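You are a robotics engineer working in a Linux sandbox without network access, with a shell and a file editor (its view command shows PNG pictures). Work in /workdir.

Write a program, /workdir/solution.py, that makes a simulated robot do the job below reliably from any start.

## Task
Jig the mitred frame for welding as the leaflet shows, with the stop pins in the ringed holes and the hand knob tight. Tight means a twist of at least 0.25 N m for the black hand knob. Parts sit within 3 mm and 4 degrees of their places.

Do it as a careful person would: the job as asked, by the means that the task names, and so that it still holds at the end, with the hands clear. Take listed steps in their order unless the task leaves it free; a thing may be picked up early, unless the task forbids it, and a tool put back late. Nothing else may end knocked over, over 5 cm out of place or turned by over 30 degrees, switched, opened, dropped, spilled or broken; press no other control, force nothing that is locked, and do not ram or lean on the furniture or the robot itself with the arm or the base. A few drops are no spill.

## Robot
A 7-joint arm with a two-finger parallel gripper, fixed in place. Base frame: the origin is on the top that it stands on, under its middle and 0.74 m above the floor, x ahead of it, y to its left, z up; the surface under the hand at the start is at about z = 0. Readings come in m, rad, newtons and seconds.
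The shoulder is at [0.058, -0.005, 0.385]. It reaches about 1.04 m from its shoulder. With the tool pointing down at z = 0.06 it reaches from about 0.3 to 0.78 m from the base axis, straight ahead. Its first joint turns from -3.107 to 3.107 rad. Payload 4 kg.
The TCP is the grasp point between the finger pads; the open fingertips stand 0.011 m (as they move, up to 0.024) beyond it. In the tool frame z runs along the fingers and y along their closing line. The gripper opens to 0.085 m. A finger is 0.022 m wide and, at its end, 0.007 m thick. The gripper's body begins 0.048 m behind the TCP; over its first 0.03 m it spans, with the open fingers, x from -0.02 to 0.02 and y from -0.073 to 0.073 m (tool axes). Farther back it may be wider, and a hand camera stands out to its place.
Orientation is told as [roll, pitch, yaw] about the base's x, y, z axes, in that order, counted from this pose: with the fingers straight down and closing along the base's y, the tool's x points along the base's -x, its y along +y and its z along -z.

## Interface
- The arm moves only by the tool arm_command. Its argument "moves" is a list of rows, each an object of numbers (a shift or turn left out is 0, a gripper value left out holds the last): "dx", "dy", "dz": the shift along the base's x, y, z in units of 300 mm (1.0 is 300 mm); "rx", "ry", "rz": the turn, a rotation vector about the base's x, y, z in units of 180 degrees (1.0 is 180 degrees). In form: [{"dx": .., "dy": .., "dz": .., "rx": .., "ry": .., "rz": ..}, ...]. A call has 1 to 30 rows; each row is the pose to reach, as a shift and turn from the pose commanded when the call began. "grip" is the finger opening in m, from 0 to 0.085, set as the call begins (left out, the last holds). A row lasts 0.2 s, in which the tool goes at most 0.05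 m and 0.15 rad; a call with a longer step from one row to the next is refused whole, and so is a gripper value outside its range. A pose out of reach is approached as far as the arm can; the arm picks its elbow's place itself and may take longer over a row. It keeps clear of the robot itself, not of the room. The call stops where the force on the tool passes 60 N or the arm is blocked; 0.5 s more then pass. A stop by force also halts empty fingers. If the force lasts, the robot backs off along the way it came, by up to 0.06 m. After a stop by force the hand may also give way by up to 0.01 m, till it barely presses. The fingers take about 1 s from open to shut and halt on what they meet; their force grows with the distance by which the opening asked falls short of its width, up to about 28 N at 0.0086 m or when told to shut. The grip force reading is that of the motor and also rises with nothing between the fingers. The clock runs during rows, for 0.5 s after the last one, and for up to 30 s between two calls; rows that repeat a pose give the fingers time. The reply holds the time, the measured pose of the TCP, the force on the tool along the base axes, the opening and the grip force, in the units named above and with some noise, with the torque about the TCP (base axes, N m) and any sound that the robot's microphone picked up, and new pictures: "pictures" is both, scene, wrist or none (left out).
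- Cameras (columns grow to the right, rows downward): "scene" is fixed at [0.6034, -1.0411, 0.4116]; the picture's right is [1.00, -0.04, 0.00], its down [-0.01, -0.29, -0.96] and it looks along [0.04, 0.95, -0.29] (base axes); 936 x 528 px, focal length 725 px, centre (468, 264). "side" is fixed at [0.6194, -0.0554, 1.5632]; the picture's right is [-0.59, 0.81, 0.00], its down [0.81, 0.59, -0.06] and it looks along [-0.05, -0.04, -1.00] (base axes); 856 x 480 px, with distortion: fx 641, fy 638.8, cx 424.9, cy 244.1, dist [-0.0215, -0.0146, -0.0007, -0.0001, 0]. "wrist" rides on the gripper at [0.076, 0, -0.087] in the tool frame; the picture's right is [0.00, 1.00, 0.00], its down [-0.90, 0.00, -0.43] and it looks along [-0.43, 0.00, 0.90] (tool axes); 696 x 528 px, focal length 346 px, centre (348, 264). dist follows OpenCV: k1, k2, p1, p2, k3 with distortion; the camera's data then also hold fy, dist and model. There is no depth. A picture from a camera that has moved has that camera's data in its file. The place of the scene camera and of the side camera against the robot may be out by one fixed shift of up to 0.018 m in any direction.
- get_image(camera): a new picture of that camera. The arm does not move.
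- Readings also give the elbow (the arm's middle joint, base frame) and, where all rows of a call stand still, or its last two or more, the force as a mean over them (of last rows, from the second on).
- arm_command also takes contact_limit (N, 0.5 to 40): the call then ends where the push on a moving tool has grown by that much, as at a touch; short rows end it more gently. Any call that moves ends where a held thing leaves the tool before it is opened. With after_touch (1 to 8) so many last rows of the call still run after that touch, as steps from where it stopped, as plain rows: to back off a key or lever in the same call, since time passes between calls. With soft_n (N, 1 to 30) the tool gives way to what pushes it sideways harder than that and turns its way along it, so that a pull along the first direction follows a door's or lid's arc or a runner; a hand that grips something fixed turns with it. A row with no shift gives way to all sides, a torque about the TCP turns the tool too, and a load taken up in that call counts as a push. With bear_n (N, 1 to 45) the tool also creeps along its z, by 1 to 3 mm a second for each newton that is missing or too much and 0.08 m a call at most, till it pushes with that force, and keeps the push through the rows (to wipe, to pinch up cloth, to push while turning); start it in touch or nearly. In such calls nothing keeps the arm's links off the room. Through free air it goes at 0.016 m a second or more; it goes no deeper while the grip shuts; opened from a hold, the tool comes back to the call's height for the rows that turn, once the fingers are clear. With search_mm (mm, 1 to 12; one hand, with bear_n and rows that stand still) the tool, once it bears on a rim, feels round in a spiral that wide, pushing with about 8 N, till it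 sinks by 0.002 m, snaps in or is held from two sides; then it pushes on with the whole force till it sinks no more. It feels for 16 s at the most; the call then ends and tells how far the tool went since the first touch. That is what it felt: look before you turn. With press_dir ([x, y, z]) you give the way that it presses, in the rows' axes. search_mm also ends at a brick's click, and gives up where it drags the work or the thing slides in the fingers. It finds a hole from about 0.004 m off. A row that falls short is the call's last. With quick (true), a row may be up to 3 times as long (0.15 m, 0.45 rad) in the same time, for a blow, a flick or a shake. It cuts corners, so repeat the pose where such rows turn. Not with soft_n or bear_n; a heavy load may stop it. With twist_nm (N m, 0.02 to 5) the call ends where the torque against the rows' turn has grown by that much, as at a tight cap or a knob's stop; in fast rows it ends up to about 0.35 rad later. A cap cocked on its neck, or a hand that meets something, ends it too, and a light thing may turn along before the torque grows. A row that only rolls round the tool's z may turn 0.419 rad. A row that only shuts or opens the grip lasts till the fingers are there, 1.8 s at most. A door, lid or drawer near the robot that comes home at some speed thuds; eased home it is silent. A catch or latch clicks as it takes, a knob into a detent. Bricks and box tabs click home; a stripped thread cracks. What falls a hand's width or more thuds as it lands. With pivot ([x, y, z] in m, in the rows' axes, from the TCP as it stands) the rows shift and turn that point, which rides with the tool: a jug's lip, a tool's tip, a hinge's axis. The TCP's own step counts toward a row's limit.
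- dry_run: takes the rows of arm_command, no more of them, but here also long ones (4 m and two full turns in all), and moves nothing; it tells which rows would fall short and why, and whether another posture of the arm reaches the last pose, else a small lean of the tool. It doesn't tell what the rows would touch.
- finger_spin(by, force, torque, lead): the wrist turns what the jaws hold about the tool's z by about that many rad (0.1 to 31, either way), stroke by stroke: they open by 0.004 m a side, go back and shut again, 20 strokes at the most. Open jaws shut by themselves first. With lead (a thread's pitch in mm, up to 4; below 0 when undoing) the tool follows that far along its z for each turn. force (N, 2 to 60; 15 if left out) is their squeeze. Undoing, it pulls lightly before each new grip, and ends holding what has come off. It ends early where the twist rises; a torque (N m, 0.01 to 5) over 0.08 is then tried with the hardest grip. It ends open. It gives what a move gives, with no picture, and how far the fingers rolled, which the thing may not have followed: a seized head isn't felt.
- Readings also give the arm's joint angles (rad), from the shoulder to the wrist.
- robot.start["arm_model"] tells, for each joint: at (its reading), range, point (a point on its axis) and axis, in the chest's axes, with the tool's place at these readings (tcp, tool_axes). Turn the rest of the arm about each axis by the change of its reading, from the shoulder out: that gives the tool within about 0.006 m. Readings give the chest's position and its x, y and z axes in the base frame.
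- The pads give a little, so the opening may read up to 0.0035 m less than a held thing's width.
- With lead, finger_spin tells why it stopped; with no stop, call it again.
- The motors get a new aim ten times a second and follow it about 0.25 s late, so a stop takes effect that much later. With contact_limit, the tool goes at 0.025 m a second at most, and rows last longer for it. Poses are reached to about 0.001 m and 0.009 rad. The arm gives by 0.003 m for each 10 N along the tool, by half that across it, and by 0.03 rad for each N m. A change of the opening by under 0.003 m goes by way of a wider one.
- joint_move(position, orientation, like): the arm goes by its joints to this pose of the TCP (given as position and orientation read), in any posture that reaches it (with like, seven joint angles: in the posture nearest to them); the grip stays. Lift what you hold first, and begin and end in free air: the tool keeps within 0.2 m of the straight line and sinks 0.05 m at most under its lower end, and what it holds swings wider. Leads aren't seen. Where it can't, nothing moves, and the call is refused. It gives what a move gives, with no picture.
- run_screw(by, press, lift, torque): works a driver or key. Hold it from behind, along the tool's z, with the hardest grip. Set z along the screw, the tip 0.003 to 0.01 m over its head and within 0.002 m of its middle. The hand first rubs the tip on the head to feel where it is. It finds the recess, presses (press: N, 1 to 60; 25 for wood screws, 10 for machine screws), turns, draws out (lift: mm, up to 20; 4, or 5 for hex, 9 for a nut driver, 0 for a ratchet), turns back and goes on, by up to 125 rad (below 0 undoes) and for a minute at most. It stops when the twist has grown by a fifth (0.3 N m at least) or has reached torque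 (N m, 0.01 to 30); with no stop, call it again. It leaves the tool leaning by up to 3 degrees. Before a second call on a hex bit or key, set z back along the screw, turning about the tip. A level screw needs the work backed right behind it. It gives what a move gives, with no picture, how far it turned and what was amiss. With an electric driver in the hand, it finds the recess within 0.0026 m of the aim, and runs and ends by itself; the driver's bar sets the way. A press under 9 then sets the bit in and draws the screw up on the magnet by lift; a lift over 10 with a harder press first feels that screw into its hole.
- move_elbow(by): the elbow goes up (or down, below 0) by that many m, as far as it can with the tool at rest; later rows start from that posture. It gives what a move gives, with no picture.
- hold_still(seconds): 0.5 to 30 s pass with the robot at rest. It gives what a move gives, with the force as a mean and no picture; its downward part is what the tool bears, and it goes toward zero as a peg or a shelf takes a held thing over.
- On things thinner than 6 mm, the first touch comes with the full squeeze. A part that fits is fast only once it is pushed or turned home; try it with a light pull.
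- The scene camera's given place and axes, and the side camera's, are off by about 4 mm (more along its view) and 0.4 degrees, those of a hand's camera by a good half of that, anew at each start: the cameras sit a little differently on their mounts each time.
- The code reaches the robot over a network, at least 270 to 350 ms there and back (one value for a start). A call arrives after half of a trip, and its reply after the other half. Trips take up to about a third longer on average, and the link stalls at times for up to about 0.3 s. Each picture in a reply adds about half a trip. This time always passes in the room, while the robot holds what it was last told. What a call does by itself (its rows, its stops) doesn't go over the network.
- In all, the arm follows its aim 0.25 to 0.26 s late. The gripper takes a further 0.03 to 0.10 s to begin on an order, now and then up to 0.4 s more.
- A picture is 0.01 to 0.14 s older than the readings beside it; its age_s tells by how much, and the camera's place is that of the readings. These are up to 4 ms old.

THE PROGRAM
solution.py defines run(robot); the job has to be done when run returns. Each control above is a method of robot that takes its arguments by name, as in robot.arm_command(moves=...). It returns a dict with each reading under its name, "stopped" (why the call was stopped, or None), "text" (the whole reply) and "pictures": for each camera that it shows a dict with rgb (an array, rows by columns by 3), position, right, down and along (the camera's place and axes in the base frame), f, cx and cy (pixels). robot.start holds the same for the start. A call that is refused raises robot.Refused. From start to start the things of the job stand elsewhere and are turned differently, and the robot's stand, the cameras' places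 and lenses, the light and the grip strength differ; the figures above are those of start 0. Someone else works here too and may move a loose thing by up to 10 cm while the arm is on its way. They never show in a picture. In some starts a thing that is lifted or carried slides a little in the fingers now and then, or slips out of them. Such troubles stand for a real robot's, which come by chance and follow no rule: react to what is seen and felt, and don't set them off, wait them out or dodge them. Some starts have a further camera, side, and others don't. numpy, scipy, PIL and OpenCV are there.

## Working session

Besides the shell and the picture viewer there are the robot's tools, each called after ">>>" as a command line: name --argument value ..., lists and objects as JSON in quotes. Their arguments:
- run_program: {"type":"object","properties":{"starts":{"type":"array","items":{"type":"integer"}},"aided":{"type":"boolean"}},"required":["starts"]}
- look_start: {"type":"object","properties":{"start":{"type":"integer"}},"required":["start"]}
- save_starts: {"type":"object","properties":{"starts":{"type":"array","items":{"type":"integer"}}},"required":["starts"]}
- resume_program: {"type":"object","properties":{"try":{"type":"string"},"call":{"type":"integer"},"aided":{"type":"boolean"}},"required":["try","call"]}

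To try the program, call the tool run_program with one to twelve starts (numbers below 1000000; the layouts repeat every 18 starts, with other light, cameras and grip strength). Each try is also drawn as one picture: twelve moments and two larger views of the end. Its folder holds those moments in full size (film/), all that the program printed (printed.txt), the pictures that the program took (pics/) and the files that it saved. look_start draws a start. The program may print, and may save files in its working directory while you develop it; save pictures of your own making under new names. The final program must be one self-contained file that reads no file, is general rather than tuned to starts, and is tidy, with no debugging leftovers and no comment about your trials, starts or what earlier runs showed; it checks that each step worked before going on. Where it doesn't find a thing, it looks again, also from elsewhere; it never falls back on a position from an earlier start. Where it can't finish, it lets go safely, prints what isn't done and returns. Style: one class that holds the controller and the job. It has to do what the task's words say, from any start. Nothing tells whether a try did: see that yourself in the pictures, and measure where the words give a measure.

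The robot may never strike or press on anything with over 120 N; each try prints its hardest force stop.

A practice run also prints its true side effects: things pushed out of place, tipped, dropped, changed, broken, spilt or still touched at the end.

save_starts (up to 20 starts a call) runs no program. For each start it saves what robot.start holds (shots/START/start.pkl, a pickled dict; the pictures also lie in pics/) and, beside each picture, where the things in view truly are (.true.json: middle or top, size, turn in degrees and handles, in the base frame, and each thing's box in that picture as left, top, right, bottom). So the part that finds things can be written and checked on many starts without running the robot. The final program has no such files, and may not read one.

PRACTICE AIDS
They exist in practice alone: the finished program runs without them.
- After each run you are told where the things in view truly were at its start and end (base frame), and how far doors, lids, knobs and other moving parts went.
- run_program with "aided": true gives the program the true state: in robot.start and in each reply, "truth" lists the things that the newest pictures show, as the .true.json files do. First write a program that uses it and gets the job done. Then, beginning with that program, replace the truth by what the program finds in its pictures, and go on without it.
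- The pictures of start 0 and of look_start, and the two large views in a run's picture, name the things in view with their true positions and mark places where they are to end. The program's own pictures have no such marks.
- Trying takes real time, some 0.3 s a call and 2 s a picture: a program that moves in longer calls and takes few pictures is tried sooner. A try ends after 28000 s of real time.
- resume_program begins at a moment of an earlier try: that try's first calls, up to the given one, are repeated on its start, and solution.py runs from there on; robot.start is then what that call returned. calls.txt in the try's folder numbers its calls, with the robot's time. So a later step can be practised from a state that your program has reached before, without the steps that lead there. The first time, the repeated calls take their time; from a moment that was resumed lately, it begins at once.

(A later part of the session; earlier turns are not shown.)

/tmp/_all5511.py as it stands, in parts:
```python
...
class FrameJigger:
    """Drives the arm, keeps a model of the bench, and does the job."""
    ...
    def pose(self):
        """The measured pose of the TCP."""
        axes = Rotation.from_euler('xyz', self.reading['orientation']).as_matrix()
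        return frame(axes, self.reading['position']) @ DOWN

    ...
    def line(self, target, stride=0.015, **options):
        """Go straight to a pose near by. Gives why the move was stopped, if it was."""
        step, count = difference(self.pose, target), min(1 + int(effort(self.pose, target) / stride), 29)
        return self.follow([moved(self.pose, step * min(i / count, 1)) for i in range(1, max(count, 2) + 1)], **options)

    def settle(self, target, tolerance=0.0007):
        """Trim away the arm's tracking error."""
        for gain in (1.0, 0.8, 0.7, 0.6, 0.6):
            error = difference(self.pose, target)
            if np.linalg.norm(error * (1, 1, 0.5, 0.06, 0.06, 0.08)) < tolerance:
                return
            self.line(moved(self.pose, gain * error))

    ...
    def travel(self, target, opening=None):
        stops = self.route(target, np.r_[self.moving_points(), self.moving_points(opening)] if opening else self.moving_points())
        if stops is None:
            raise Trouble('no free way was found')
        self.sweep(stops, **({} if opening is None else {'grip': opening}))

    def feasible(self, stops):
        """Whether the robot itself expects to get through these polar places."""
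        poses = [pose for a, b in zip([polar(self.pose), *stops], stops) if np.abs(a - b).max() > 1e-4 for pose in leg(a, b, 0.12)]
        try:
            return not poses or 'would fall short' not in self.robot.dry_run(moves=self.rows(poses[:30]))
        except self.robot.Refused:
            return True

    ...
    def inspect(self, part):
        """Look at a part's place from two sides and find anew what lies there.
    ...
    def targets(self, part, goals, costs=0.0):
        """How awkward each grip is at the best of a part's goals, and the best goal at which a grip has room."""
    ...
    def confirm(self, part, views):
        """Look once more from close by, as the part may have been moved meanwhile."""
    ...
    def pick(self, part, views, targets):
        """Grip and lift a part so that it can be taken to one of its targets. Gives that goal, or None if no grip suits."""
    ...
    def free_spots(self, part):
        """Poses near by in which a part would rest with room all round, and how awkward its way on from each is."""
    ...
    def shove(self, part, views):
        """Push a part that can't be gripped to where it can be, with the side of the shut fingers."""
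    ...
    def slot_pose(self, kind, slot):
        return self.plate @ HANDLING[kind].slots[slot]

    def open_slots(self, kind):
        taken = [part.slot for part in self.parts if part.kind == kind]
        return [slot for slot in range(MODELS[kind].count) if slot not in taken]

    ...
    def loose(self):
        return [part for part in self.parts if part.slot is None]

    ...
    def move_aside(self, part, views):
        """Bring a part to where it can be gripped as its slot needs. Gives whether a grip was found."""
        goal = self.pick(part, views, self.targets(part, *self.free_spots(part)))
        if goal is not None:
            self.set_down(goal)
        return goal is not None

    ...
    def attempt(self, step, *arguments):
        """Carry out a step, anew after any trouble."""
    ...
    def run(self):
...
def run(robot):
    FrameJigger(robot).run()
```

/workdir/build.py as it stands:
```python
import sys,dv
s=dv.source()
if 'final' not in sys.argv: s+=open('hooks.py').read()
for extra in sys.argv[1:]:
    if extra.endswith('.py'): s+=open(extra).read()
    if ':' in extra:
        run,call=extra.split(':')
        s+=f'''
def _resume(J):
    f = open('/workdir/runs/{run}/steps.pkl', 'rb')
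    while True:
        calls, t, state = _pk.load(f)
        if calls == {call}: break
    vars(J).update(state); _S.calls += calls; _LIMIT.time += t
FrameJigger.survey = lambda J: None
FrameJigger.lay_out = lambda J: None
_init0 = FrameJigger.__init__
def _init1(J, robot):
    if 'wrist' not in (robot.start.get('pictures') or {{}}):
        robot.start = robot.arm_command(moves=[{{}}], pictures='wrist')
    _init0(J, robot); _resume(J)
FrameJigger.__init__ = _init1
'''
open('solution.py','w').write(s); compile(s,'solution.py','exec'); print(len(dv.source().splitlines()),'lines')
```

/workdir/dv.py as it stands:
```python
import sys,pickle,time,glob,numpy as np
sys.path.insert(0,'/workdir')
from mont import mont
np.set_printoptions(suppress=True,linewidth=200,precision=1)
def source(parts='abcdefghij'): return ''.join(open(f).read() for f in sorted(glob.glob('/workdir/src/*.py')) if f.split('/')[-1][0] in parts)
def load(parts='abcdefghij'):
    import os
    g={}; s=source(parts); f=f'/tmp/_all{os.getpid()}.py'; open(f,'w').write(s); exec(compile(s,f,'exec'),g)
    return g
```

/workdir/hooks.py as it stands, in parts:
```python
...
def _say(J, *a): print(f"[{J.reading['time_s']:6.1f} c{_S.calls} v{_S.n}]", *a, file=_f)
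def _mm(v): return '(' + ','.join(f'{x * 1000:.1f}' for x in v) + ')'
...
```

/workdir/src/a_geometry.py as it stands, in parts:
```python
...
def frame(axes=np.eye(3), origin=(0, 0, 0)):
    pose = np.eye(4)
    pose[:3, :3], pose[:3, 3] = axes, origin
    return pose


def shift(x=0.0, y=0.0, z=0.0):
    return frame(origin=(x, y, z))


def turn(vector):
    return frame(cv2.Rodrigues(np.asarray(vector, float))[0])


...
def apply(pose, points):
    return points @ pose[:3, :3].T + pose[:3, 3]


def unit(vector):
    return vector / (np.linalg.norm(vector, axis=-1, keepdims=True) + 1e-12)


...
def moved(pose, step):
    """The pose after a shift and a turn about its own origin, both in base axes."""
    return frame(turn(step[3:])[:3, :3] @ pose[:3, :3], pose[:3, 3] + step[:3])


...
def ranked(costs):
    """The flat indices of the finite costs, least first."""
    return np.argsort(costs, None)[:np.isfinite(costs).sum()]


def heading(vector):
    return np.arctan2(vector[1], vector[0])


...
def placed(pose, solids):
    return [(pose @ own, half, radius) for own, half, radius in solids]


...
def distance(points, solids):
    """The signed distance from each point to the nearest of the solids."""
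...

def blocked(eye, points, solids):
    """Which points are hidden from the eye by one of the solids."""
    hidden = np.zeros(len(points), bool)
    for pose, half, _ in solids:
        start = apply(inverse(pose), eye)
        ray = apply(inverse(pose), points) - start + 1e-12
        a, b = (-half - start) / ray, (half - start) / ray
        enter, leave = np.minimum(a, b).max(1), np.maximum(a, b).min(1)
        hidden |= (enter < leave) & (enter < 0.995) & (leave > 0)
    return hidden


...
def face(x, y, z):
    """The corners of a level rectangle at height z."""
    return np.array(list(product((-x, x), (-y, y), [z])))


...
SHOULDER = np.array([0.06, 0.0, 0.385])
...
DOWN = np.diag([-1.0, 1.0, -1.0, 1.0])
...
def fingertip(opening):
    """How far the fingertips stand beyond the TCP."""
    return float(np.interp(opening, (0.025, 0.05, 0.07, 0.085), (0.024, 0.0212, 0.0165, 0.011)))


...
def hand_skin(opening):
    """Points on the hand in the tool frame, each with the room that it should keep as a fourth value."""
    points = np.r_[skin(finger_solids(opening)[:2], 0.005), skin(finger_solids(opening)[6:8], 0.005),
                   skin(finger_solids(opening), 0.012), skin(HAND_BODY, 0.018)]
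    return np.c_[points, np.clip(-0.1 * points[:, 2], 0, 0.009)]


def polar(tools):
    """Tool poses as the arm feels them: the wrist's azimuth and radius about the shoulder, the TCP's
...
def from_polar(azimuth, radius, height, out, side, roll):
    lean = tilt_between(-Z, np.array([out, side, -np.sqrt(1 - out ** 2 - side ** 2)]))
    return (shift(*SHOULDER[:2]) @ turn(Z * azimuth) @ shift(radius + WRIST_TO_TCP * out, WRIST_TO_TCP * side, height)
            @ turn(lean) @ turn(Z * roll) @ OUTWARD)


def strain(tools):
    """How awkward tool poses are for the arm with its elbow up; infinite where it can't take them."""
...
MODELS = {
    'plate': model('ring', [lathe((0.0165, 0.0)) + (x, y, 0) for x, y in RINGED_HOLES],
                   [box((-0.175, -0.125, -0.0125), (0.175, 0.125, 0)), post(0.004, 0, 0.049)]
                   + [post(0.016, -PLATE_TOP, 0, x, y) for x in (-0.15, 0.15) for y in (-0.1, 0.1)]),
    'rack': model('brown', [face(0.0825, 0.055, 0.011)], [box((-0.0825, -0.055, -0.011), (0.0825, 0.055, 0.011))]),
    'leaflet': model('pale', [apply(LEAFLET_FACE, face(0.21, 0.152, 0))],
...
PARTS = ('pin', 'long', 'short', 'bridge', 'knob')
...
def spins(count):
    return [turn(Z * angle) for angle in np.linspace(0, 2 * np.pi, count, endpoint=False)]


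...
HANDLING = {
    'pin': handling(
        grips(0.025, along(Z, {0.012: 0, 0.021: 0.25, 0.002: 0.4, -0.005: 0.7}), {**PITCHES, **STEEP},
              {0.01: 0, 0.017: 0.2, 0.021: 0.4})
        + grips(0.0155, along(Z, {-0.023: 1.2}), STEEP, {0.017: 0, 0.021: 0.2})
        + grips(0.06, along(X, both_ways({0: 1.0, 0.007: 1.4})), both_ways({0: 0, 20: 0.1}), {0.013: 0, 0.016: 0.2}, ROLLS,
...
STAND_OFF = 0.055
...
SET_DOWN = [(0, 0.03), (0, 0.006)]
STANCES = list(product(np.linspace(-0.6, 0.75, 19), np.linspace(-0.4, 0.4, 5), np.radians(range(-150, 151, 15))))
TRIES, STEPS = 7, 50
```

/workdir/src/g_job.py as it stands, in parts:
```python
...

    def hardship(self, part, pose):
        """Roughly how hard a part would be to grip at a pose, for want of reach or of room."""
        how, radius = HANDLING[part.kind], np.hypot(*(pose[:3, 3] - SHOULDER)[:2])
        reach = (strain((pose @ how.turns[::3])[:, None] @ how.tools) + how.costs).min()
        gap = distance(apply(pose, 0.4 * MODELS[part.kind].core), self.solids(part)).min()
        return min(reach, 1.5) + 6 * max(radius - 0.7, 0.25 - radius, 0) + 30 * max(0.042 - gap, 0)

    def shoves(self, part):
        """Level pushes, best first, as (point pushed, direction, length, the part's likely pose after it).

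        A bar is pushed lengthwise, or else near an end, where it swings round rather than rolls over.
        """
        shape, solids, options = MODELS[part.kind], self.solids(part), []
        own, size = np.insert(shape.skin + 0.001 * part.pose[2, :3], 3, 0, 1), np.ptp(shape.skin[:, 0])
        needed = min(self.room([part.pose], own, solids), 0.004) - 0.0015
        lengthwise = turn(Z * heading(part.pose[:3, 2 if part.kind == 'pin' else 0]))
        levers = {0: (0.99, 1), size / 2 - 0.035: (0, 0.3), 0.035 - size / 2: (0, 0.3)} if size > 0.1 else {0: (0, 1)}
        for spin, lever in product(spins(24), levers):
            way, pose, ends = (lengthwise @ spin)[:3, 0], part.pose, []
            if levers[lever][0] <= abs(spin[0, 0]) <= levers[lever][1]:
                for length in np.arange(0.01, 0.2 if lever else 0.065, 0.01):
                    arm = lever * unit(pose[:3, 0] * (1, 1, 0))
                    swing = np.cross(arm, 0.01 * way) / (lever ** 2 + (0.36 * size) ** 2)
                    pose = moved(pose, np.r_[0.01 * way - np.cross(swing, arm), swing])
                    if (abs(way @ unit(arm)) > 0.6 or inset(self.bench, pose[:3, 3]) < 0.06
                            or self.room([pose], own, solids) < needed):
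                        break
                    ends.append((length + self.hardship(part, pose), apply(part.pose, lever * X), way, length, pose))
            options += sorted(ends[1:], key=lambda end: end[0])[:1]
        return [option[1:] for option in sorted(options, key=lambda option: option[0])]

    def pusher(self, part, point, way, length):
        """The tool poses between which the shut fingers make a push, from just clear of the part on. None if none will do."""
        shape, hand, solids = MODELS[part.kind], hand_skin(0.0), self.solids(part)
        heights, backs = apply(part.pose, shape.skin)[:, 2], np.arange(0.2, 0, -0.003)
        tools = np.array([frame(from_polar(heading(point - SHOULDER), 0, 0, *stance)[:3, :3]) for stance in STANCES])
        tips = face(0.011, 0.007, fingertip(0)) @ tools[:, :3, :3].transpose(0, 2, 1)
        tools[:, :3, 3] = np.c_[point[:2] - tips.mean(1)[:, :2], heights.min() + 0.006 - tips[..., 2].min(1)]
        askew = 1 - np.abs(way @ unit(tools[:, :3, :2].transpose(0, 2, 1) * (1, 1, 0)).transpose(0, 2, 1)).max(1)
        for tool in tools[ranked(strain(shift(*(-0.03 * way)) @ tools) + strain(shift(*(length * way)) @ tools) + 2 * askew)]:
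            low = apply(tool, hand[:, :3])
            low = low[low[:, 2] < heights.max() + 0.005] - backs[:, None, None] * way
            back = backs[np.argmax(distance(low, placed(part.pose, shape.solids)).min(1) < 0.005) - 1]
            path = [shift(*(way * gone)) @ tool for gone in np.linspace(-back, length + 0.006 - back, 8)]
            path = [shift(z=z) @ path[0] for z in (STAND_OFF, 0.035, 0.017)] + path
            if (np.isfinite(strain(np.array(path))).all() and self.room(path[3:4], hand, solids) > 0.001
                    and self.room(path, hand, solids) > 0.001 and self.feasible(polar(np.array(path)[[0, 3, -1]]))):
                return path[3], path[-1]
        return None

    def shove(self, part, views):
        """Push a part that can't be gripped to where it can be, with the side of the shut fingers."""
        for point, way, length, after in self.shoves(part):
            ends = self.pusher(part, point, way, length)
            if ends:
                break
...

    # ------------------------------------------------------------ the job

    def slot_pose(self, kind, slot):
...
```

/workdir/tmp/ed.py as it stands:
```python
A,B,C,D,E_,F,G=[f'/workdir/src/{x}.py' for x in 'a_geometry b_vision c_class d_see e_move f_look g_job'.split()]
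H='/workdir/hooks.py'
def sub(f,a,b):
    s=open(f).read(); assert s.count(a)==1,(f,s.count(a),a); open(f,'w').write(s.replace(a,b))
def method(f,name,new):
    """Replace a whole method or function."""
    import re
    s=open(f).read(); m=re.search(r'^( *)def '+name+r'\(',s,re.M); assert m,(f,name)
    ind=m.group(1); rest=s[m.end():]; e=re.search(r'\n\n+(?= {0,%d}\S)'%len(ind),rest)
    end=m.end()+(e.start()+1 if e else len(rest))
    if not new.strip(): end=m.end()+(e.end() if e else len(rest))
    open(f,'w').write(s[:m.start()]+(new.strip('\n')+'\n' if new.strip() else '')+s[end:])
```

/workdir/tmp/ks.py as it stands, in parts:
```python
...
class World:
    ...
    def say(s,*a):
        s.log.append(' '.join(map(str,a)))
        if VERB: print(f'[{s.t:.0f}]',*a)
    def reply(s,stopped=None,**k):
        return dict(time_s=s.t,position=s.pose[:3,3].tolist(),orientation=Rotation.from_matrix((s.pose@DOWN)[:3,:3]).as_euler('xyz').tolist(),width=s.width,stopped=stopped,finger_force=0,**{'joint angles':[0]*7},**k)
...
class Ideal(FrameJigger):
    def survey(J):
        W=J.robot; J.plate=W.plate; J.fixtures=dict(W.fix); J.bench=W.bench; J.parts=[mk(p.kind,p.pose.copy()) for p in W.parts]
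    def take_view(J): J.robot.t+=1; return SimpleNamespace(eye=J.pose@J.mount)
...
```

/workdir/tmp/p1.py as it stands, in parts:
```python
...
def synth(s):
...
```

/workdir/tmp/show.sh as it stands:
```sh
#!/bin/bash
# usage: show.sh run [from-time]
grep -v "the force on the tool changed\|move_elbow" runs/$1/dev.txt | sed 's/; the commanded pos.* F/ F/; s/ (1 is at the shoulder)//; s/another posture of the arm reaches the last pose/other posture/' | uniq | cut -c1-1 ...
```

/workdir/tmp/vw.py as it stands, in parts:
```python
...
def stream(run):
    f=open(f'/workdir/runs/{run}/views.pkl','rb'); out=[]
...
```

```bash
cd /workdir/tmp && cat > e14.py <<'EOF'
from ed import *
sub(A,'''def blocked(eye''','''def rough_room(tools, opening, solids, floor):
    """The room that a sparse sample of the hand keeps from the solids and the floor, at each of many poses close together."""
    points = hand_skin(round(opening, 3))
    points = points[points[:, 2] > -0.12][::13]
    cloud = points[:, :3] @ tools[:, :3, :3].transpose(0, 2, 1) + tools[:, None, :3, 3]
    near = [solid for solid in solids if distance(tools[:, :3, 3], [solid]).min() < 0.1]
    return (np.minimum(distance(cloud, near), cloud[..., 2] - floor) - points[:, 3]).min(1)


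def blocked(eye''')
method(G,'hardship','''
    def hardship(self, part, pose):
        """Roughly how hard a part would be to grip at a pose, for want of reach or of room."""
        how, radius = HANDLING[part.kind], np.hypot(*(pose[:3, 3] - SHOULDER)[:2])
        plain = np.flatnonzero((how.widths == how.widths[0]) & (how.gaps == how.gaps[0]))[::2]
        tools = (pose @ how.turns[::3])[:, None] @ how.tools[plain]
        costs = strain(tools) + how.costs[plain]
        tools, costs = tools[np.isfinite(costs)], costs[np.isfinite(costs)]
        if len(costs):
            room = rough_room(tools, how.widths[0] + 2 * how.gaps[0], self.solids(part), self.table - 0.005)
            costs += 200 * np.maximum(0.005 - room, 0)
        return np.min(costs, initial=4.0) + 6 * max(radius - 0.72, 0.22 - radius, 0)
''')
sub(G,"np.arange(0.01, 0.2 if lever else 0.065, 0.01)","np.arange(0.01, 0.175 if size > 0.1 else 0.085, 0.01)")
sub(G,'''                    ends.append((length + self.hardship(part, pose), apply(part.pose, lever * X), way, length, pose))
            options += sorted(ends[1:], key=lambda end: end[0])[:1]
''','''                    ends.append((apply(part.pose, lever * X), way, length, pose))
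            ends = [(3 * end[2] + self.hardship(part, end[3]), *end) for end in ends[2::2]]
            options += sorted(ends, key=lambda end: end[0])[:2]
''')
method(G,'pusher','''
    def pusher(self, part, point, way, length):
        """The tool poses between which the shut fingers make a push, from just clear of the part on. None if none will do."""
        shape, hand, solids = MODELS[part.kind], hand_skin(0.0), self.solids(part)
        heights, body, backs = apply(part.pose, shape.skin)[:, 2], placed(part.pose, shape.solids), np.arange(0.2, 0, -0.003)
        behind = point - way * backs[np.argmax(distance(point - np.outer(backs, way), body) < 0.012)]
        tools = turn(Z * heading(point - SHOULDER)) @ STANCES
        tips = face(0.011, 0.007, fingertip(0)) @ tools[:, :3, :3].transpose(0, 2, 1)
        tools[:, :3, 3] = np.c_[behind[:2] - tips.mean(1)[:, :2], heights.min() + 0.006 - tips[..., 2].min(1)]
        askew = 1 - np.abs(unit(tools[:, :2, :2].transpose(0, 2, 1)) @ way[:2]).max(1)
        tools = tools[ranked(strain(tools) + strain(shift(*(length * way)) @ tools) + 2 * askew)]
        for gone in (0, length / 2, length - 0.01):
            tools = tools[rough_room(shift(*(gone * way)) @ tools, 0.0, solids, self.table) > 0.001] if len(tools) else tools
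        for tool in tools[:60]:
            low = apply(tool, hand[:, :3])
            low = low[low[:, 2] < heights.max() + 0.005] - (backs[:, None, None] - 0.01) * way
            back = backs[np.argmax(distance(low, body).min(1) < 0.005) - 1] - 0.01
            path = [shift(*(way * gone)) @ tool for gone in np.linspace(-back, length + 0.006 - back, 12)]
            path = [shift(z=z) @ path[0] for z in (STAND_OFF, 0.035, 0.017)] + path
            if (np.isfinite(strain(np.array(path))).all() and self.room(path, hand, solids) > 0.001
                    and self.feasible(polar(np.array(path)[[0, 3, -1]]))):
                return path[3], path[-1]
        return None
''')
sub(A,"STANCES = list(product(np.linspace(-0.6, 0.75, 19), np.linspace(-0.4, 0.4, 5), np.radians(range(-150, 151, 15))))",
"""STANCES = np.array([frame(from_polar(0, 0, 0, *stance)[:3, :3]) for stance in
                    product(np.linspace(-0.6, 0.75, 19), np.linspace(-0.4, 0.4, 5), np.radians(range(-150, 151, 15)))])""")
EOF
python3 e14.py; cat > p9.py <<'EOF'
from ks import *
# only the shoves: fit everything before the kind, then fetch
def quick(s,kind):
    W=World(synth(s),s,0); J=Ideal(W); W.J=J; J.reading=W.reply(); J.survey(); t0=time.time()
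    Ideal.run.__globals__['print']=lambda x:W.say('"'+x+'"')
    for k in PARTS[:PARTS.index(kind)]:
        for i,(p,q) in enumerate(zip([p for p in J.parts if p.kind==k],[p for p in W.parts if p.kind==k])): p.slot=i; p.pose=J.slot_pose(k,i); q.pose=p.pose.copy()
    try:
        for _ in range(14):
            if J.open_slots(kind): J.attempt(J.fetch,kind)
    except Trouble as e: W.say('GAVE UP')
    sys.stdout.write(f"{s} {kind} open{J.open_slots(kind)} cpu{time.time()-t0:.0f} "+' '.join(W.log)+'\n'); sys.stdout.flush()
for a in sys.argv[1:]:
    if ':' in a: quick(int(a.split(':')[0]),a.split(':')[1])
EOF
(timeout 250 python3 p9.py 0:long 1:long 11:long 12:long 13:long 17:long 9:knob 5:pin > ka.txt 2>&1 &  timeout 250 python3 p9.py 2:short 6:short 16:short 3:short > kb.txt 2>&1; wait); cat ka.txt kb.txt | cut -c1-400
```

```text
0 long open[] cpu5 noaside(long 1s) shove(long 90mm -48deg lean0.75,-0.0 0s)
1 long open[] cpu5 noaside(long 1s) shove(long 73mm -36deg lean0.37,-0.0 0s)
11 long open[] cpu5 noaside(long 1s) shove(long 90mm -48deg lean0.60,-0.0 0s)
12 long open[] cpu3 noaside(long 1s) shove(long 90mm -48deg lean0.60,0.0 0s)
13 long open[] cpu5 noaside(long 2s) shove(long 56mm -24deg lean0.37,-0.0 0s)
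17 long open[] cpu4 noaside(long 1s) shove(long 90mm -48deg lean0.37,-0.0 0s)
9 knob open[0] cpu53 noaside(knob 5s) "the knob can be neither gripped nor pushed; trying again" noaside(knob 5s) "the knob can be neither gripped nor pushed; trying again" noaside(knob 5s) "the knob can be neither gripped nor pushed; trying again" noaside(knob 5s) "the knob can be neither gripped nor pushed; trying again" noaside(knob 5s) "the knob can be neither gripped nor pushed; trying again"
2 short open[] cpu11 noaside(short 4s) shove(short 110mm 0deg lean0.00,0.0 1s)
6 short open[] cpu13 noaside(short 3s) shove(short 150mm 0deg lean-0.04,0.2 3s)
16 short open[] cpu5 noaside(short 2s) shove(short 69mm 49deg lean0.45,0.0 0s)
3 short open[] cpu5 aside(short 1>1 2s)
```

```bash
cd /workdir/tmp && cat > e15.py <<'EOF'
from ed import *
sub(G,'''    # ------------------------------------------------------------ the job
''','''    def roll_over(self, part, views):
        """Tip a tube onto its next face, with the shut fingertips on its edge. Gives whether there was room for it."""
        own, solids = np.insert(MODELS[part.kind].skin + 0.002 * part.pose[2, :3], 3, 0, 1), self.solids(part)
        for side, spin in product((1, -1), spins(2)):
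            way, top = side * unit(np.cross(Z, part.pose[:3, 0])), part.pose[:3, 3] + (0.0125 + fingertip(0)) * Z
            tool = shift(*(top + 0.0125 * way)) @ turn(Z * heading(part.pose[:3, 0])) @ spin @ DOWN
            path = np.array([shift(*(way * gone + Z * up)) @ tool for gone, up in ((0, 0.03), (0, 0), (0.033, -0.015))])
            if (strain(path).max() < 0.6 and self.room(path, hand_skin(0.0), solids) > 0.004
                    and self.room([shift(*(0.035 * way)) @ part.pose], own, solids) > 0.001):
                self.travel(path[0], 0.0)
                self.confirm(part, views)
                self.settle(path[0])
                if self.line(shift(z=-0.037) @ self.pose, contact_limit=4):
                    self.line(shift(*(0.033 * way)) @ self.pose, 0.001, bear_n=6, press_dir=[0, 0, -1])
                    part.pose = moved(part.pose, np.r_[0.025 * way, np.cross(Z, way) * np.pi / 2])
                self.line(shift(z=STAND_OFF) @ self.pose)
                return True
        return False

    # ------------------------------------------------------------ the job
''')
EOF
python3 e15.py; cd ..; cat > x_tubes.py <<'EOF'
def _job(J):
    J.attempt(J.survey)
    for _ in range(8):
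        if J.open_slots('long'): J.attempt(J.fetch, 'long')
    for _ in range(5):
        if len(J.open_slots('short')) > 1: J.attempt(J.fetch, 'short')
    part = [p for p in J.loose() if p.kind == 'short'][0]
    part, views = J.inspect(part)
    if not J.move_aside(part, views):
        J.shove(part, views); part, views = J.inspect(part); J.move_aside(part, views)
    J.confirm = lambda *a: None
    for _ in range(4):
        part, views = J.inspect(part)
        keep = part.pose.copy()
        _say(J, 'rolled', J.roll_over(part, views), J.reading['position'], _mm((part.pose - keep)[:3, 3]))
        part.pose[:3, :3] = keep[:3, :3]
    J.inspect(part)
FrameJigger.do_job = _job
EOF
python3 build.py x_tubes.py
```

```text
1595 lines
```

>>> run_program --starts '[36,38]' --aided true

```text
start 36: the program ran to its end; ended at 466 s after 246 calls; force stops 0; side effects: none; picture: runs/016_start36/film.png
truly, at the start (base frame, m): stop pin middle [0.236, 0.169, 0.012], turned 139.0 degrees; stop pin middle [0.392, 0.352, 0.03], turned -159.0 degrees; stop pin middle [0.177, 0.33, 0.03], turned -170.0 degrees; stop pin middle [0.388, 0.209, 0.03], turned 148.0 degrees; stop pin middle [0.333, 0.316, 0.03], turned -22.0 degrees; stop pin middle [0.295, 0.138, 0.03], turned -113.0 degrees; long mitred tube middle [0.695, -0.294, 0.013], turned 50.0 degrees; long mitred tube middle [0.874, -0.342, 0.013], turned 67.0 degrees; short mitred tube middle [0.433, -0.244, 0.013], turned 11.0 degrees; short mitred tube middle [0.788, -0.043, 0.013], turned -123.0 degrees; red clamp bridge middle [0.153, 0.195, 0.017], turned -50.0 degrees; black hand knob middle [0.248, 0.07, 0.014], turned -15.0 degrees
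truly, at the end (base frame, m): stop pin middle [0.236, 0.169, 0.012], turned 139.0 degrees; stop pin middle [0.392, 0.352, 0.03], turned -159.0 degrees; stop pin middle [0.177, 0.33, 0.03], turned -170.0 degrees; stop pin middle [0.388, 0.209, 0.03], turned 148.0 degrees; stop pin middle [0.333, 0.316, 0.03], turned -22.0 degrees; stop pin middle [0.295, 0.138, 0.03], turned -113.0 degrees; long mitred tube middle [0.509, 0.057, 0.055], turned -45.0 degrees; long mitred tube middle [0.403, -0.049, 0.055], turned 135.0 degrees; short mitred tube middle [0.368, 0.092, 0.055], turned 45.0 degrees; short mitred tube middle [0.511, -0.289, 0.013], turned 150.0 degrees; red clamp bridge middle [0.153, 0.195, 0.017], turned -50.0 degrees; black hand knob middle [0.248, 0.07, 0.014], turned -15.0 degrees
EXC AttributeError: Can't get local object '_job.<locals>.<lambda>'

start 38: the program ran to its end; ended at 361 s after 174 calls; force stops 0; side effects: none; picture: runs/016_start38/film.png
truly, at the start (base frame, m): stop pin middle [0.351, 0.181, 0.031], turned -34.0 degrees; stop pin middle [0.336, 0.304, 0.03], turned -32.0 degrees; stop pin middle [0.244, 0.081, 0.03], turned 51.0 degrees; stop pin middle [0.513, 0.158, 0.03], turned 132.0 degrees; stop pin middle [0.186, 0.337, 0.03], turned 43.0 degrees; stop pin middle [0.277, 0.398, 0.03], turned -72.0 degrees; long mitred tube middle [0.712, -0.259, 0.013], turned 45.0 degrees; long mitred tube middle [0.864, -0.297, 0.013], turned 6.0 degrees; short mitred tube middle [0.599, 0.073, 0.013], turned -45.0 degrees; short mitred tube middle [0.623, -0.212, 0.013], turned -121.0 degrees; red clamp bridge middle [0.155, 0.198, 0.017], turned -45.0 degrees; black hand knob middle [0.375, -0.139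, 0.014], turned 21.0 degrees
truly, at the end (base frame, m): stop pin middle [0.351, 0.181, 0.031], turned -34.0 degrees; stop pin middle [0.336, 0.304, 0.03], turned -32.0 degrees; stop pin middle [0.244, 0.081, 0.03], turned 51.0 degrees; stop pin middle [0.513, 0.158, 0.03], turned 132.0 degrees; stop pin middle [0.186, 0.337, 0.03], turned 43.0 degrees; stop pin middle [0.277, 0.398, 0.03], turned -72.0 degrees; long mitred tube middle [0.51, 0.056, 0.055], turned -45.0 degrees; long mitred tube middle [0.403, -0.049, 0.055], turned 135.0 degrees; short mitred tube middle [0.588, 0.062, 0.013], turned -57.0 degrees; short mitred tube middle [0.544, -0.085, 0.055], turned -135.0 degrees; red clamp bridge middle [0.155, 0.198, 0.017], turned -45.0 degrees; black hand knob middle [0.375, -0.139, 0.014], turned 21.0 degrees; fixture leaflet middle [0.675, 0.226, 0.133], turned -52.0 degrees
EXC AttributeError: Can't get local object '_job.<locals>.<lambda>'
```

```bash
cd /workdir; tmp/show.sh 016_start36 | grep -v "^ *File\|^    [ _a-z~]" ; echo; tmp/show.sh 016_start38 | grep -v "^ *File\|^    [ _a-z~]"; grep -h "contact_limit': 14" runs/016*/dev.txt | cut -c1-200
```

```text
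[  12.2 c4 v0]  unwound [-0.37, 0.461, 0.258, 1.379, -0.117, 1.314, -2.51]
[  80.5 c37 v14] survey 12 plate (456.1,3.6,42.4) -45.03 mount [ 80.2   1.6 -90.5] ['stand', 'plate', 'leaflet', 'wall', 'rack', 'cradle', 'clutter'] [] lacks []
[ 112.8 c44 v16] inspect long (694.2,-293.4,12.9) moved(-0.7,-1.1,0.0) q0.78 err(-1.4,0.8,-0.1) tilt 0/0 dyaw 0.1 known 12
[ 112.8 c45 v16]  plan long lean0 roll75 grip(0.0,0.0,16.5) open43 slide0 goal(0.0,75.0,12.5) err(-1.4,0.8,-0.1) tilt 0/0 dyaw 0.1
[ 123.0 c49 v17]  plan long lean0 roll75 grip(0.0,0.0,16.5) open43 slide0 goal(0.0,75.0,12.5) err(-1.5,1.0,-0.1) tilt 0/0 dyaw 0.1
[ 134.7 c56 v17]  picked w 0.0248 T [0.0, 0.0, -0.01]
[ 152.9 c65 v17]  let go (0.6,76.0,12.6)
[ 161.4 c70 v18]  check long BAD (0.7,1.4,-0.0) q0.79 err(-1.0,0.4,-0.1) tilt 0/0 dyaw -0.3
[ 169.8 c76 v20] inspect long (510.6,57.0,54.9) moved(0.7,-0.8,-0.0) q0.86 err(-0.0,0.4,-0.1) tilt 0/0 dyaw 0.1 known 12
[ 169.8 c77 v20]  plan long lean0 roll-52 grip(0.0,0.0,16.5) open43 slide0 goal(0.0,75.0,12.5) err(-0.0,0.4,-0.1) tilt 0/0 dyaw 0.1
[ 178.0 c80 v21]  plan long lean0 roll-52 grip(0.0,0.0,16.5) open43 slide0 goal(0.0,75.0,12.5) err(0.1,0.2,-0.1) tilt 0/0 dyaw 0.2
[ 195.6 c91 v21]  let go (-0.8,74.7,13.2)
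[ 204.0 c96 v22]  check long BAD (-1.4,0.2,-0.0) q0.81 err(-0.3,0.7,-0.1) tilt 0/0 dyaw -0.4
[ 212.4 c102 v24] inspect long (508.2,57.7,54.9) moved(0.5,-0.1,-0.0) q0.83 err(0.1,0.9,-0.1) tilt 0/0 dyaw -0.1 known 12
[ 224.5 c108 v26] inspect long (872.6,-342.0,12.9) moved(0.6,-0.1,0.0) q0.67 err(-0.4,0.7,-0.1) tilt 0/0 dyaw -0.1 known 12
[ 224.5 c108 v26]  plan long None err(-0.4,0.7,-0.1) tilt 0/0 dyaw -0.1
[ 250.3 c119 v27]  shoved long (-76.9,46.5,0.0) lean [42.9 -1.2 -1.6]
[ 259.7 c125 v29] inspect long (796.3,-295.6,12.9) moved(18.8,13.4,-0.0) q0.65 err(0.5,0.7,-0.1) tilt 0/0 dyaw 0.7 known 12
[ 259.7 c126 v29]  plan long lean28 roll-120 grip(-9.4,0.0,17.7) open43 slide0 goal(0.0,-75.0,12.5) err(0.5,0.7,-0.1) tilt 0/0 dyaw 0.7
[ 270.6 c130 v30]  plan long lean28 roll-121 grip(-9.4,0.0,17.7) open43 slide0 goal(0.0,-75.0,12.5) err(-0.4,0.5,-0.1) tilt 0/0 dyaw 0.3
[ 287.0 c141 v30]  picked w 0.0248 T [-0.04, 0.03, -0.01]
[ 308.2 c152 v30]  let go (-0.3,-75.3,12.7)
[ 317.1 c157 v31]  check long BAD (1.3,1.0,-0.0) q0.90 err(0.2,0.6,-0.1) tilt 0/0 dyaw -0.1
[ 325.3 c163 v33] inspect long (401.4,-49.2,54.9) moved(0.0,0.1,0.0) q0.89 err(0.2,0.5,-0.1) tilt 0/0 dyaw -0.0 known 12
[ 325.3 c164 v33]  plan long lean0 roll-37 grip(0.0,-0.0,16.5) open43 slide0 goal(0.0,-75.0,12.5) err(0.2,0.5,-0.1) tilt 0/0 dyaw -0.0
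[ 332.0 c167 v34]  plan long lean0 roll-37 grip(0.0,0.0,16.5) open43 slide0 goal(0.0,-75.0,12.5) err(0.1,0.5,-0.1) tilt 0/0 dyaw -0.0
[ 349.2 c179 v34]  let go (0.1,-74.5,12.8)
[ 357.7 c184 v35]  check long OK (0.1,0.5,-0.0) q0.89 err(-0.2,0.8,-0.1) tilt 0/0 dyaw 0.0
[ 367.6 c190 v37] inspect short (431.5,-243.4,12.9) moved(0.5,-0.9,0.0) q0.77 err(-1.1,-0.1,-0.1) tilt 0/0 dyaw 0.2 known 12
[ 367.6 c191 v37]  plan short lean0 roll42 grip(30.0,0.0,16.5) open43 slide0 goal(-124.7,0.0,12.5) err(-1.1,-0.1,-0.1) tilt 0/0 dyaw 0.2
[ 375.2 c194 v38]  plan short lean0 roll42 grip(30.0,0.0,16.5) open43 slide0 goal(-124.7,0.0,12.5) err(-0.3,-0.2,-0.1) tilt 0/0 dyaw 0.3
[ 385.6 c200 v38]  picked w 0.0251 T [-0.04, -0.06, -0.01]
[ 402.1 c208 v38]  let go (-124.8,0.2,13.4)
[ 408.9 c213 v39]  check short OK (0.0,0.4,-0.0) q0.87 err(-0.2,0.3,-0.1) tilt 0/0 dyaw -0.4
[ 419.5 c219 v41] inspect short (787.4,-44.2,12.9) moved(0.3,0.6,0.0) q0.83 err(0.6,0.1,-0.1) tilt 0/0 dyaw 0.8 known 12
[ 419.5 c220 v41]  plan short lean7 roll66 grip(32.0,0.0,16.4) open43 slide0 goal(245.8,-169.3,-29.5) err(0.6,0.1,-0.1) tilt 0/0 dyaw 0.8
[ 428.0 c223 v42]  plan short lean7 roll65 grip(32.0,-0.0,16.4) open43 slide0 goal(245.8,-169.3,-29.5) err(-0.5,0.2,-0.1) tilt 0/0 dyaw -0.0
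[ 445.9 c235 v42]  picked w 0.025 T [-0.04, 0.05, -0.01]
[ 459.2 c241 v42]  let go (246.2,-168.4,-29.2)
Traceback (most recent call last):
AttributeError: Can't get local object '_job.<locals>.<lambda>'

real 520 cpu 40 calls 246 views 43

[  10.5 c3 v0]  unwound [-0.339, 0.356, 0.379, 1.721, -0.145, 1.093, -2.379]
[  78.5 c36 v14] survey 12 plate (456.1,3.7,41.8) -45.02 mount [ 75.2  -1.  -88.2] ['stand', 'plate', 'leaflet', 'wall', 'rack', 'cradle', 'clutter'] [] lacks []
[ 109.9 c43 v16] inspect long (711.4,-259.1,12.3) moved(0.7,0.8,-0.0) q0.82 err(0.5,0.5,-0.7) tilt 0/0 dyaw -0.2 known 12
[ 109.9 c44 v16]  plan long lean0 roll66 grip(-0.0,0.0,16.5) open43 slide0 goal(-0.0,75.0,12.5) err(0.5,0.5,-0.7) tilt 0/0 dyaw -0.2
[ 118.6 c47 v17]  plan long lean0 roll66 grip(-0.0,0.0,16.5) open43 slide0 goal(-0.0,75.0,12.5) err(-0.7,0.1,-0.7) tilt 0/0 dyaw -0.6
[ 132.3 c55 v17]  picked w 0.0249 T [0.0, -0.02, 0.01]
[ 155.1 c67 v17]  let go (-0.9,75.2,13.3)
[ 163.7 c72 v18]  check long BAD (1.2,0.5,-0.0) q0.84 err(0.1,0.4,-0.7) tilt 0/0 dyaw -0.0
[ 172.0 c78 v20] inspect long (510.3,56.2,54.3) moved(-0.4,0.1,0.0) q0.87 err(-0.2,0.2,-0.7) tilt 0/0 dyaw -0.0 known 12
[ 189.7 c85 v22] inspect long (864.1,-297.3,12.3) moved(0.4,1.4,-0.0) q0.68 err(0.6,1.0,-0.7) tilt 0/0 dyaw 0.1 known 12
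[ 189.7 c86 v22]  plan long lean35 roll-147 grip(-11.5,0.0,16.4) open43 slide0 goal(0.0,-75.0,12.5) err(0.6,1.0,-0.7) tilt 0/0 dyaw 0.1
[ 198.7 c89 v23]  plan long lean28 roll-148 grip(-21.4,0.0,17.7) open43 slide0 goal(0.0,-75.0,12.5) err(-0.2,1.0,-0.7) tilt 0/0 dyaw -0.3
[ 213.5 c98 v23]  picked w 0.0246 T [-0.02, 0.06, 0.02]
[ 234.6 c107 v23]  let go (-0.0,-75.1,12.9)
[ 243.4 c112 v24]  check long OK (0.8,0.3,-0.0) q0.77 err(0.5,0.5,-0.7) tilt 0/0 dyaw 0.1
[ 254.1 c118 v26] inspect short (598.4,72.4,12.3) moved(0.1,0.8,0.0) q0.80 err(-0.5,-0.2,-0.7) tilt 0/0 dyaw -0.2 known 12
[ 254.1 c118 v26]  plan short None err(-0.5,-0.2,-0.7) tilt 0/0 dyaw -0.2
[ 267.6 c125 v28] inspect short (622.3,-211.5,12.3) moved(1.0,0.1,0.0) q0.84 err(-0.7,0.0,-0.7) tilt 0/0 dyaw -0.9 known 12
[ 267.6 c126 v28]  plan short lean0 roll76 grip(-30.0,-0.0,16.5) open43 slide0 goal(124.7,-0.0,12.5) err(-0.7,0.0,-0.7) tilt 0/0 dyaw -0.9
[ 277.9 c130 v29]  plan short lean0 roll76 grip(-30.0,0.0,16.5) open43 slide0 goal(124.7,-0.0,12.5) err(-0.7,-0.4,-0.7) tilt 0/0 dyaw -0.6
[ 288.1 c136 v29]  picked w 0.0253 T [0.03, -0.04, -0.01]
[ 299.4 c142 v29]  let go (124.1,-0.1,13.1)
[ 306.1 c147 v30]  check short OK (1.2,0.5,-0.0) q0.70 err(0.7,0.3,-0.7) tilt 0/0 dyaw 0.4
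[ 315.9 c153 v32] inspect short (598.5,73.3,12.3) moved(-0.1,0.2,0.0) q0.81 err(-0.7,-0.1,-0.7) tilt 0/0 dyaw -0.5 known 12
[ 315.9 c153 v32]  plan short None err(-0.7,-0.1,-0.7) tilt 0/0 dyaw -0.5
[ 343.9 c165 v33]  shoved short (-6.6,-18.6,0.0) lean [  4.1   0.1 -30.8]
[ 353.9 c171 v35] inspect short (591.8,54.9,12.3) moved(-4.7,6.3,-0.0) q0.67 err(0.3,-1.2,-0.7) tilt 0/0 dyaw -0.6 known 12
[ 353.9 c171 v35]  plan short None err(0.3,-1.2,-0.7) tilt 0/0 dyaw -0.6
Traceback (most recent call last):
AttributeError: Can't get local object '_job.<locals>.<lambda>'

real 427 cpu 44 calls 174 views 36
```

```bash
cd /workdir; cat > x_tubes.py <<'EOF'
def _job(J):
    J.attempt(J.survey)
    kind = 'short' if J.plate[0, 3] > 0.42 else 'long'
    part = min([p for p in J.loose() if p.kind == kind], key=lambda p: np.linalg.norm(p.pose[:2, 3] - (0.45, -0.3)))
    part, views = J.inspect(part)
    J.move_aside(part, views)
    FrameJigger.confirm = lambda J, *a: J.take_view()
    for _ in range(4):
        part, views = J.inspect(part)
        keep = part.pose.copy()
        _say(J, 'rolled', J.roll_over(part, views), J.reading['position'], _mm((part.pose - keep)[:3, 3]))
        part.pose[:3, :3] = keep[:3, :3]
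    J.inspect(part)
    # drop the knob a few times while it travels
    for height, lean in ((0.06, 0), (0.1, 0.15), (0.07, 0.3), (0.12, 0.0)):
        part = [p for p in J.parts if p.kind == 'knob'][0]
        part, views = J.inspect(part)
        if part is None or part.pose[2, 2] < 0.9 or part.pose[2, 3] < 0.01: break
        J.pick(part, views, J.targets(part, *J.free_spots(part)))
        J.travel(from_polar(-0.75, 0.42, 0.035 + height, lean, 0, 0))
        J.held = None; J.engaged = False
        part.pose = shift(*(J.pose @ J.hold)[:2, 3], 0.014)
        J.line(shift(x=0.1) @ J.pose, 0.03, grip=0.06)
        part.lost = True
        _say(J, 'dropped', height, lean)
    J.take_view()
    J.inspect([p for p in J.parts if p.kind == 'knob'][0])
FrameJigger.do_job = _job
EOF
python3 build.py x_tubes.py
```

```text
1595 lines
```

>>> run_program --starts '[38,42]' --aided true

```text
start 38: the program ran to its end; ended at 321 s after 149 calls; force stops 0; side effects: none; picture: runs/017_start38/film.png
truly, at the start (base frame, m): stop pin middle [0.351, 0.181, 0.031], turned -34.0 degrees; stop pin middle [0.336, 0.304, 0.03], turned -32.0 degrees; stop pin middle [0.244, 0.081, 0.03], turned 51.0 degrees; stop pin middle [0.513, 0.158, 0.03], turned 132.0 degrees; stop pin middle [0.186, 0.337, 0.03], turned 43.0 degrees; stop pin middle [0.277, 0.398, 0.03], turned -72.0 degrees; long mitred tube middle [0.712, -0.259, 0.013], turned 45.0 degrees; long mitred tube middle [0.864, -0.297, 0.013], turned 6.0 degrees; short mitred tube middle [0.599, 0.073, 0.013], turned -45.0 degrees; short mitred tube middle [0.623, -0.212, 0.013], turned -121.0 degrees; red clamp bridge middle [0.155, 0.198, 0.017], turned -45.0 degrees; black hand knob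 middle [0.375, -0.139, 0.014], turned 21.0 degrees
truly, at the end (base frame, m): stop pin middle [0.351, 0.181, 0.031], turned -34.0 degrees; stop pin middle [0.336, 0.304, 0.03], turned -32.0 degrees; stop pin middle [0.244, 0.081, 0.03], turned 51.0 degrees; stop pin middle [0.513, 0.158, 0.03], turned 132.0 degrees; stop pin middle [0.186, 0.337, 0.03], turned 43.0 degrees; stop pin middle [0.277, 0.398, 0.03], turned -72.0 degrees; long mitred tube middle [0.712, -0.259, 0.013], turned 45.0 degrees; long mitred tube middle [0.864, -0.297, 0.013], turned 6.0 degrees; short mitred tube middle [0.599, 0.073, 0.013], turned -45.0 degrees; short mitred tube middle [0.444, -0.258, 0.013], turned 143.0 degrees; red clamp bridge middle [0.155, 0.198, 0.017], turned -45.0 degrees; black hand knob middle [0.452, -0.31, 0.014], turned -128.0 degrees
EXC IndexError: list index out of range

start 42: the program ran to its end; ended at 348 s after 153 calls; force stops 0; side effects: none; picture: runs/017_start42/film.png
truly, at the start (base frame, m): stop pin middle [0.344, 0.324, 0.03], turned -120.0 degrees; stop pin middle [0.377, 0.366, 0.03], turned 69.0 degrees; stop pin middle [0.057, 0.366, 0.03], turned -174.0 degrees; stop pin middle [0.209, 0.228, 0.03], turned -6.0 degrees; stop pin middle [0.105, 0.402, 0.013], turned 47.0 degrees; stop pin middle [0.151, 0.484, 0.03], turned -19.0 degrees; long mitred tube middle [0.669, -0.15, 0.013], turned 48.0 degrees; long mitred tube middle [0.687, -0.289, 0.013], turned 40.0 degrees; short mitred tube middle [0.543, -0.038, 0.013], turned 44.0 degrees; short mitred tube middle [0.558, -0.144, 0.013], turned 52.0 degrees; red clamp bridge middle [0.085, 0.269, 0.017], turned -45.0 degrees; black hand knob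 middle [0.303, -0.045, 0.014], turned 72.0 degrees; fixture leaflet middle [0.613, 0.221, 0.133], turned -45.0 degrees
truly, at the end (base frame, m): stop pin middle [0.344, 0.324, 0.03], turned -120.0 degrees; stop pin middle [0.377, 0.366, 0.03], turned 69.0 degrees; stop pin middle [0.057, 0.366, 0.03], turned -174.0 degrees; stop pin middle [0.209, 0.228, 0.03], turned -6.0 degrees; stop pin middle [0.105, 0.402, 0.013], turned 47.0 degrees; stop pin middle [0.151, 0.484, 0.03], turned -19.0 degrees; long mitred tube middle [0.669, -0.15, 0.013], turned 48.0 degrees; long mitred tube middle [0.46, -0.247, 0.013], turned -31.0 degrees; short mitred tube middle [0.543, -0.038, 0.013], turned 44.0 degrees; short mitred tube middle [0.558, -0.144, 0.013], turned 52.0 degrees; red clamp bridge middle [0.085, 0.269, 0.017], turned -45.0 degrees; black hand knob middle [0.366, -0.354, 0.014], turned 38.0 degrees
EXC IndexError: list index out of range
```

```bash
cd /workdir; for r in 017_start38 017_start42; do tmp/show.sh $r | grep -v "^ *File\|^    [ _a-z~]\| plan \|picked" ; done; cd tmp; python3 - <<'EOF'
from vw import *
for r in ('017_start38','017_start42'):
    for it in stream(r)[17:]:
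        print(it[0],[(t['name'].split()[0 if 'tube' in t['name'] else -1],t['centre'],t['tilt'],t['yaw']) for t in it[5] if ('tube' in t['name'] and np.hypot(t['centre'][0]-0.45,t['centre'][1]+0.25)<0.1 and it[0]<33) or ('knob' in t['name'] and it[0]>=33)])
EOF
```

```text
[  10.5 c3 v0]  unwound [-0.339, 0.356, 0.379, 1.721, -0.145, 1.093, -2.379]
[  78.6 c36 v14] survey 12 plate (456.0,3.7,42.3) -45.00 mount [ 75.3  -1.3 -88.6] ['stand', 'plate', 'leaflet', 'wall', 'rack', 'cradle', 'clutter'] [] lacks []
[ 108.7 c42 v16] inspect short (621.5,-211.6,12.8) moved(2.0,-0.5,0.0) q0.78 err(-0.2,0.4,-0.2) tilt 0/0 dyaw -0.3 known 12
[ 149.4 c64 v17]  let go (211.4,-204.7,-28.9)
[ 161.4 c72 v19] inspect short (460.7,-290.5,13.3) moved(-0.8,-0.6,-0.6) q0.66 err(0.9,0.6,-0.2) tilt 0/0 dyaw 0.5 known 12
[ 171.5 c76 v20] rolled True [0.4541, -0.3015, 0.097] (0.0,0.0,0.0)
[ 181.2 c82 v22] inspect short (460.0,-291.1,12.8) moved(2.8,61.3,0.0) q0.87 err(-0.2,0.8,-0.2) tilt 0/0 dyaw 0.4 known 12
[ 200.6 c88 v23] rolled True [0.4383, -0.2701, 0.0762] (-12.7,-21.5,0.0)
[ 210.9 c94 v25] inspect short (450.0,-251.3,12.8) moved(7.2,11.3,-0.0) q0.51 err(0.2,0.1,-0.2) tilt 0/90 dyaw 0.4 known 12
[ 229.2 c99 v26] rolled True [0.4341, -0.2797, 0.0759] (-13.1,-21.3,0.0)
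[ 239.5 c105 v28] inspect short (444.1,-261.3,12.8) moved(5.4,13.8,-0.0) q0.67 err(-1.2,0.9,-0.2) tilt 0/180 dyaw -1.1 known 12
[ 261.5 c113 v29] rolled True [0.4246, -0.2846, 0.0756] (-14.0,-20.7,0.0)
[ 271.8 c119 v31] inspect short (435.5,-268.3,12.8) moved(14.0,4.3,0.0) q0.65 err(8.0,-1.4,-0.2) tilt 0/90 dyaw -0.3 known 12
[ 281.3 c125 v33] inspect knob (374.4,-138.5,14.3) moved(-0.2,0.0,0.0) q0.57 err(-0.8,0.6,0.3) tilt 0/0 known 12
[ 309.8 c142 v34] dropped 0.06 0
[ 319.1 c148 v36] inspect knob (366.9,-285.5,14.0) NOT FOUND known 11
Traceback (most recent call last):
IndexError: list index out of range

real 396 cpu 31 calls 149 views 37
[  13.7 c4 v0]  unwound [0.318, 0.534, -0.195, 1.555, 0.113, 1.065, 2.601]
[  79.9 c36 v14] survey 12 plate (385.3,74.5,42.1) -44.98 mount [ 77.4  -1.2 -88.2] ['stand', 'plate', 'leaflet', 'wall', 'rack', 'cradle', 'clutter'] [] lacks []
[ 108.9 c42 v16] inspect long (685.5,-289.7,12.6) moved(2.4,1.0,-0.0) q0.84 err(1.0,-0.3,-0.4) tilt 0/0 dyaw 0.5 known 12
[ 150.9 c63 v17]  let go (288.1,-198.1,-29.6)
[ 164.2 c71 v19] inspect long (449.0,-269.3,12.5) moved(-0.8,1.7,0.1) q0.78 err(-0.5,1.3,-0.4) tilt 0/0 dyaw -0.2 known 12
[ 182.5 c77 v20] rolled True [0.4707, -0.2282, 0.076] (12.6,21.6,0.0)
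[ 193.2 c83 v22] inspect long (460.8,-246.0,12.6) moved(-3.9,-14.6,-0.0) q0.49 err(3.8,1.3,-0.4) tilt 0/90 dyaw -0.1 known 12
[ 218.5 c93 v23] rolled True [0.4787, -0.2194, 0.0785] (11.8,22.0,0.0)
[ 229.2 c99 v25] inspect long (468.7,-238.6,12.6) moved(-7.7,-6.0,0.0) q0.67 err(-0.3,0.5,-0.4) tilt 0/180 dyaw 0.1 known 12
[ 249.4 c105 v26] rolled True [0.4389, -0.285, 0.0767] (-12.1,-21.9,0.0)
[ 259.9 c111 v28] inspect long (448.9,-266.5,12.6) moved(9.4,5.5,0.0) q0.47 err(5.3,-0.4,-0.4) tilt 0/90 dyaw -0.1 known 12
[ 280.8 c118 v29] rolled True [0.4816, -0.2204, 0.0772] (12.5,21.6,0.0)
[ 291.6 c124 v31] inspect long (470.9,-239.3,12.6) moved(-11.8,-8.8,-0.0) q0.61 err(0.2,1.4,-0.4) tilt 0/180 dyaw 0.4 known 12
[ 302.0 c130 v33] inspect knob (302.6,-45.6,14.1) moved(-0.3,-0.7,0.0) q0.50 err(-0.7,-1.3,0.1) tilt 0/0 known 12
[ 336.9 c146 v34] dropped 0.06 0
[ 346.6 c152 v36] inspect knob (368.9,-288.3,14.0) NOT FOUND known 11
Traceback (most recent call last):
IndexError: list index out of range

real 412 cpu 31 calls 153 views 37
18 [('short', [0.461, -0.291, 0.013], 0, 150.0)]
19 [('short', [0.461, -0.291, 0.013], 0, 150.0)]
20 [('short', [0.463, -0.229, 0.013], 0, 149.0)]
21 [('short', [0.463, -0.229, 0.013], 0, 149.0)]
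22 [('short', [0.463, -0.229, 0.013], 0, 149.0)]
23 [('short', [0.463, -0.229, 0.013], 0, 149.0)]
24 [('short', [0.457, -0.24, 0.013], 90, 148.0)]
25 [('short', [0.457, -0.24, 0.013], 90, 148.0)]
26 [('short', [0.457, -0.24, 0.013], 90, 148.0)]
27 [('short', [0.45, -0.249, 0.013], 180, 147.0)]
28 [('short', [0.45, -0.249, 0.013], 180, 147.0)]
29 [('short', [0.45, -0.249, 0.013], 180, 147.0)]
30 [('short', [0.444, -0.258, 0.013], 90, 143.0)]
31 [('short', [0.444, -0.258, 0.013], 90, 143.0)]
32 [('short', [0.444, -0.258, 0.013], 90, 143.0)]
33 [('knob', [0.375, -0.139, 0.014], 0, 21.0)]
34 [('knob', [0.375, -0.139, 0.014], 0, 21.0)]
35 [('knob', [0.452, -0.31, 0.014], 180, -128.0)]
36 [('knob', [0.452, -0.31, 0.014], 180, -128.0)]
37 [('knob', [0.452, -0.31, 0.014], 180, -128.0)]
18 [('long', [0.448, -0.269, 0.013], 0, -30.0)]
19 [('long', [0.448, -0.269, 0.013], 0, -30.0)]
20 [('long', [0.448, -0.269, 0.013], 0, -30.0)]
21 [('long', [0.453, -0.26, 0.013], 90, -28.0)]
22 [('long', [0.453, -0.26, 0.013], 90, -28.0)]
23 [('long', [0.453, -0.26, 0.013], 90, -28.0)]
24 [('long', [0.461, -0.244, 0.013], 180, -29.0)]
25 [('long', [0.461, -0.244, 0.013], 180, -29.0)]
26 [('long', [0.461, -0.244, 0.013], 180, -29.0)]
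27 [('long', [0.454, -0.258, 0.013], 90, -30.0)]
28 [('long', [0.454, -0.258, 0.013], 90, -30.0)]
29 [('long', [0.454, -0.258, 0.013], 90, -30.0)]
30 [('long', [0.46, -0.247, 0.013], 180, -31.0)]
31 [('long', [0.46, -0.247, 0.013], 180, -31.0)]
32 [('long', [0.46, -0.247, 0.013], 180, -31.0)]
33 [('knob', [0.303, -0.045, 0.014], 0, 72.0)]
34 [('knob', [0.303, -0.045, 0.014], 0, 72.0)]
35 [('knob', [0.366, -0.354, 0.014], 180, 38.0)]
36 [('knob', [0.366, -0.354, 0.014], 180, 38.0)]
37 [('knob', [0.366, -0.354, 0.014], 180, 38.0)]
```

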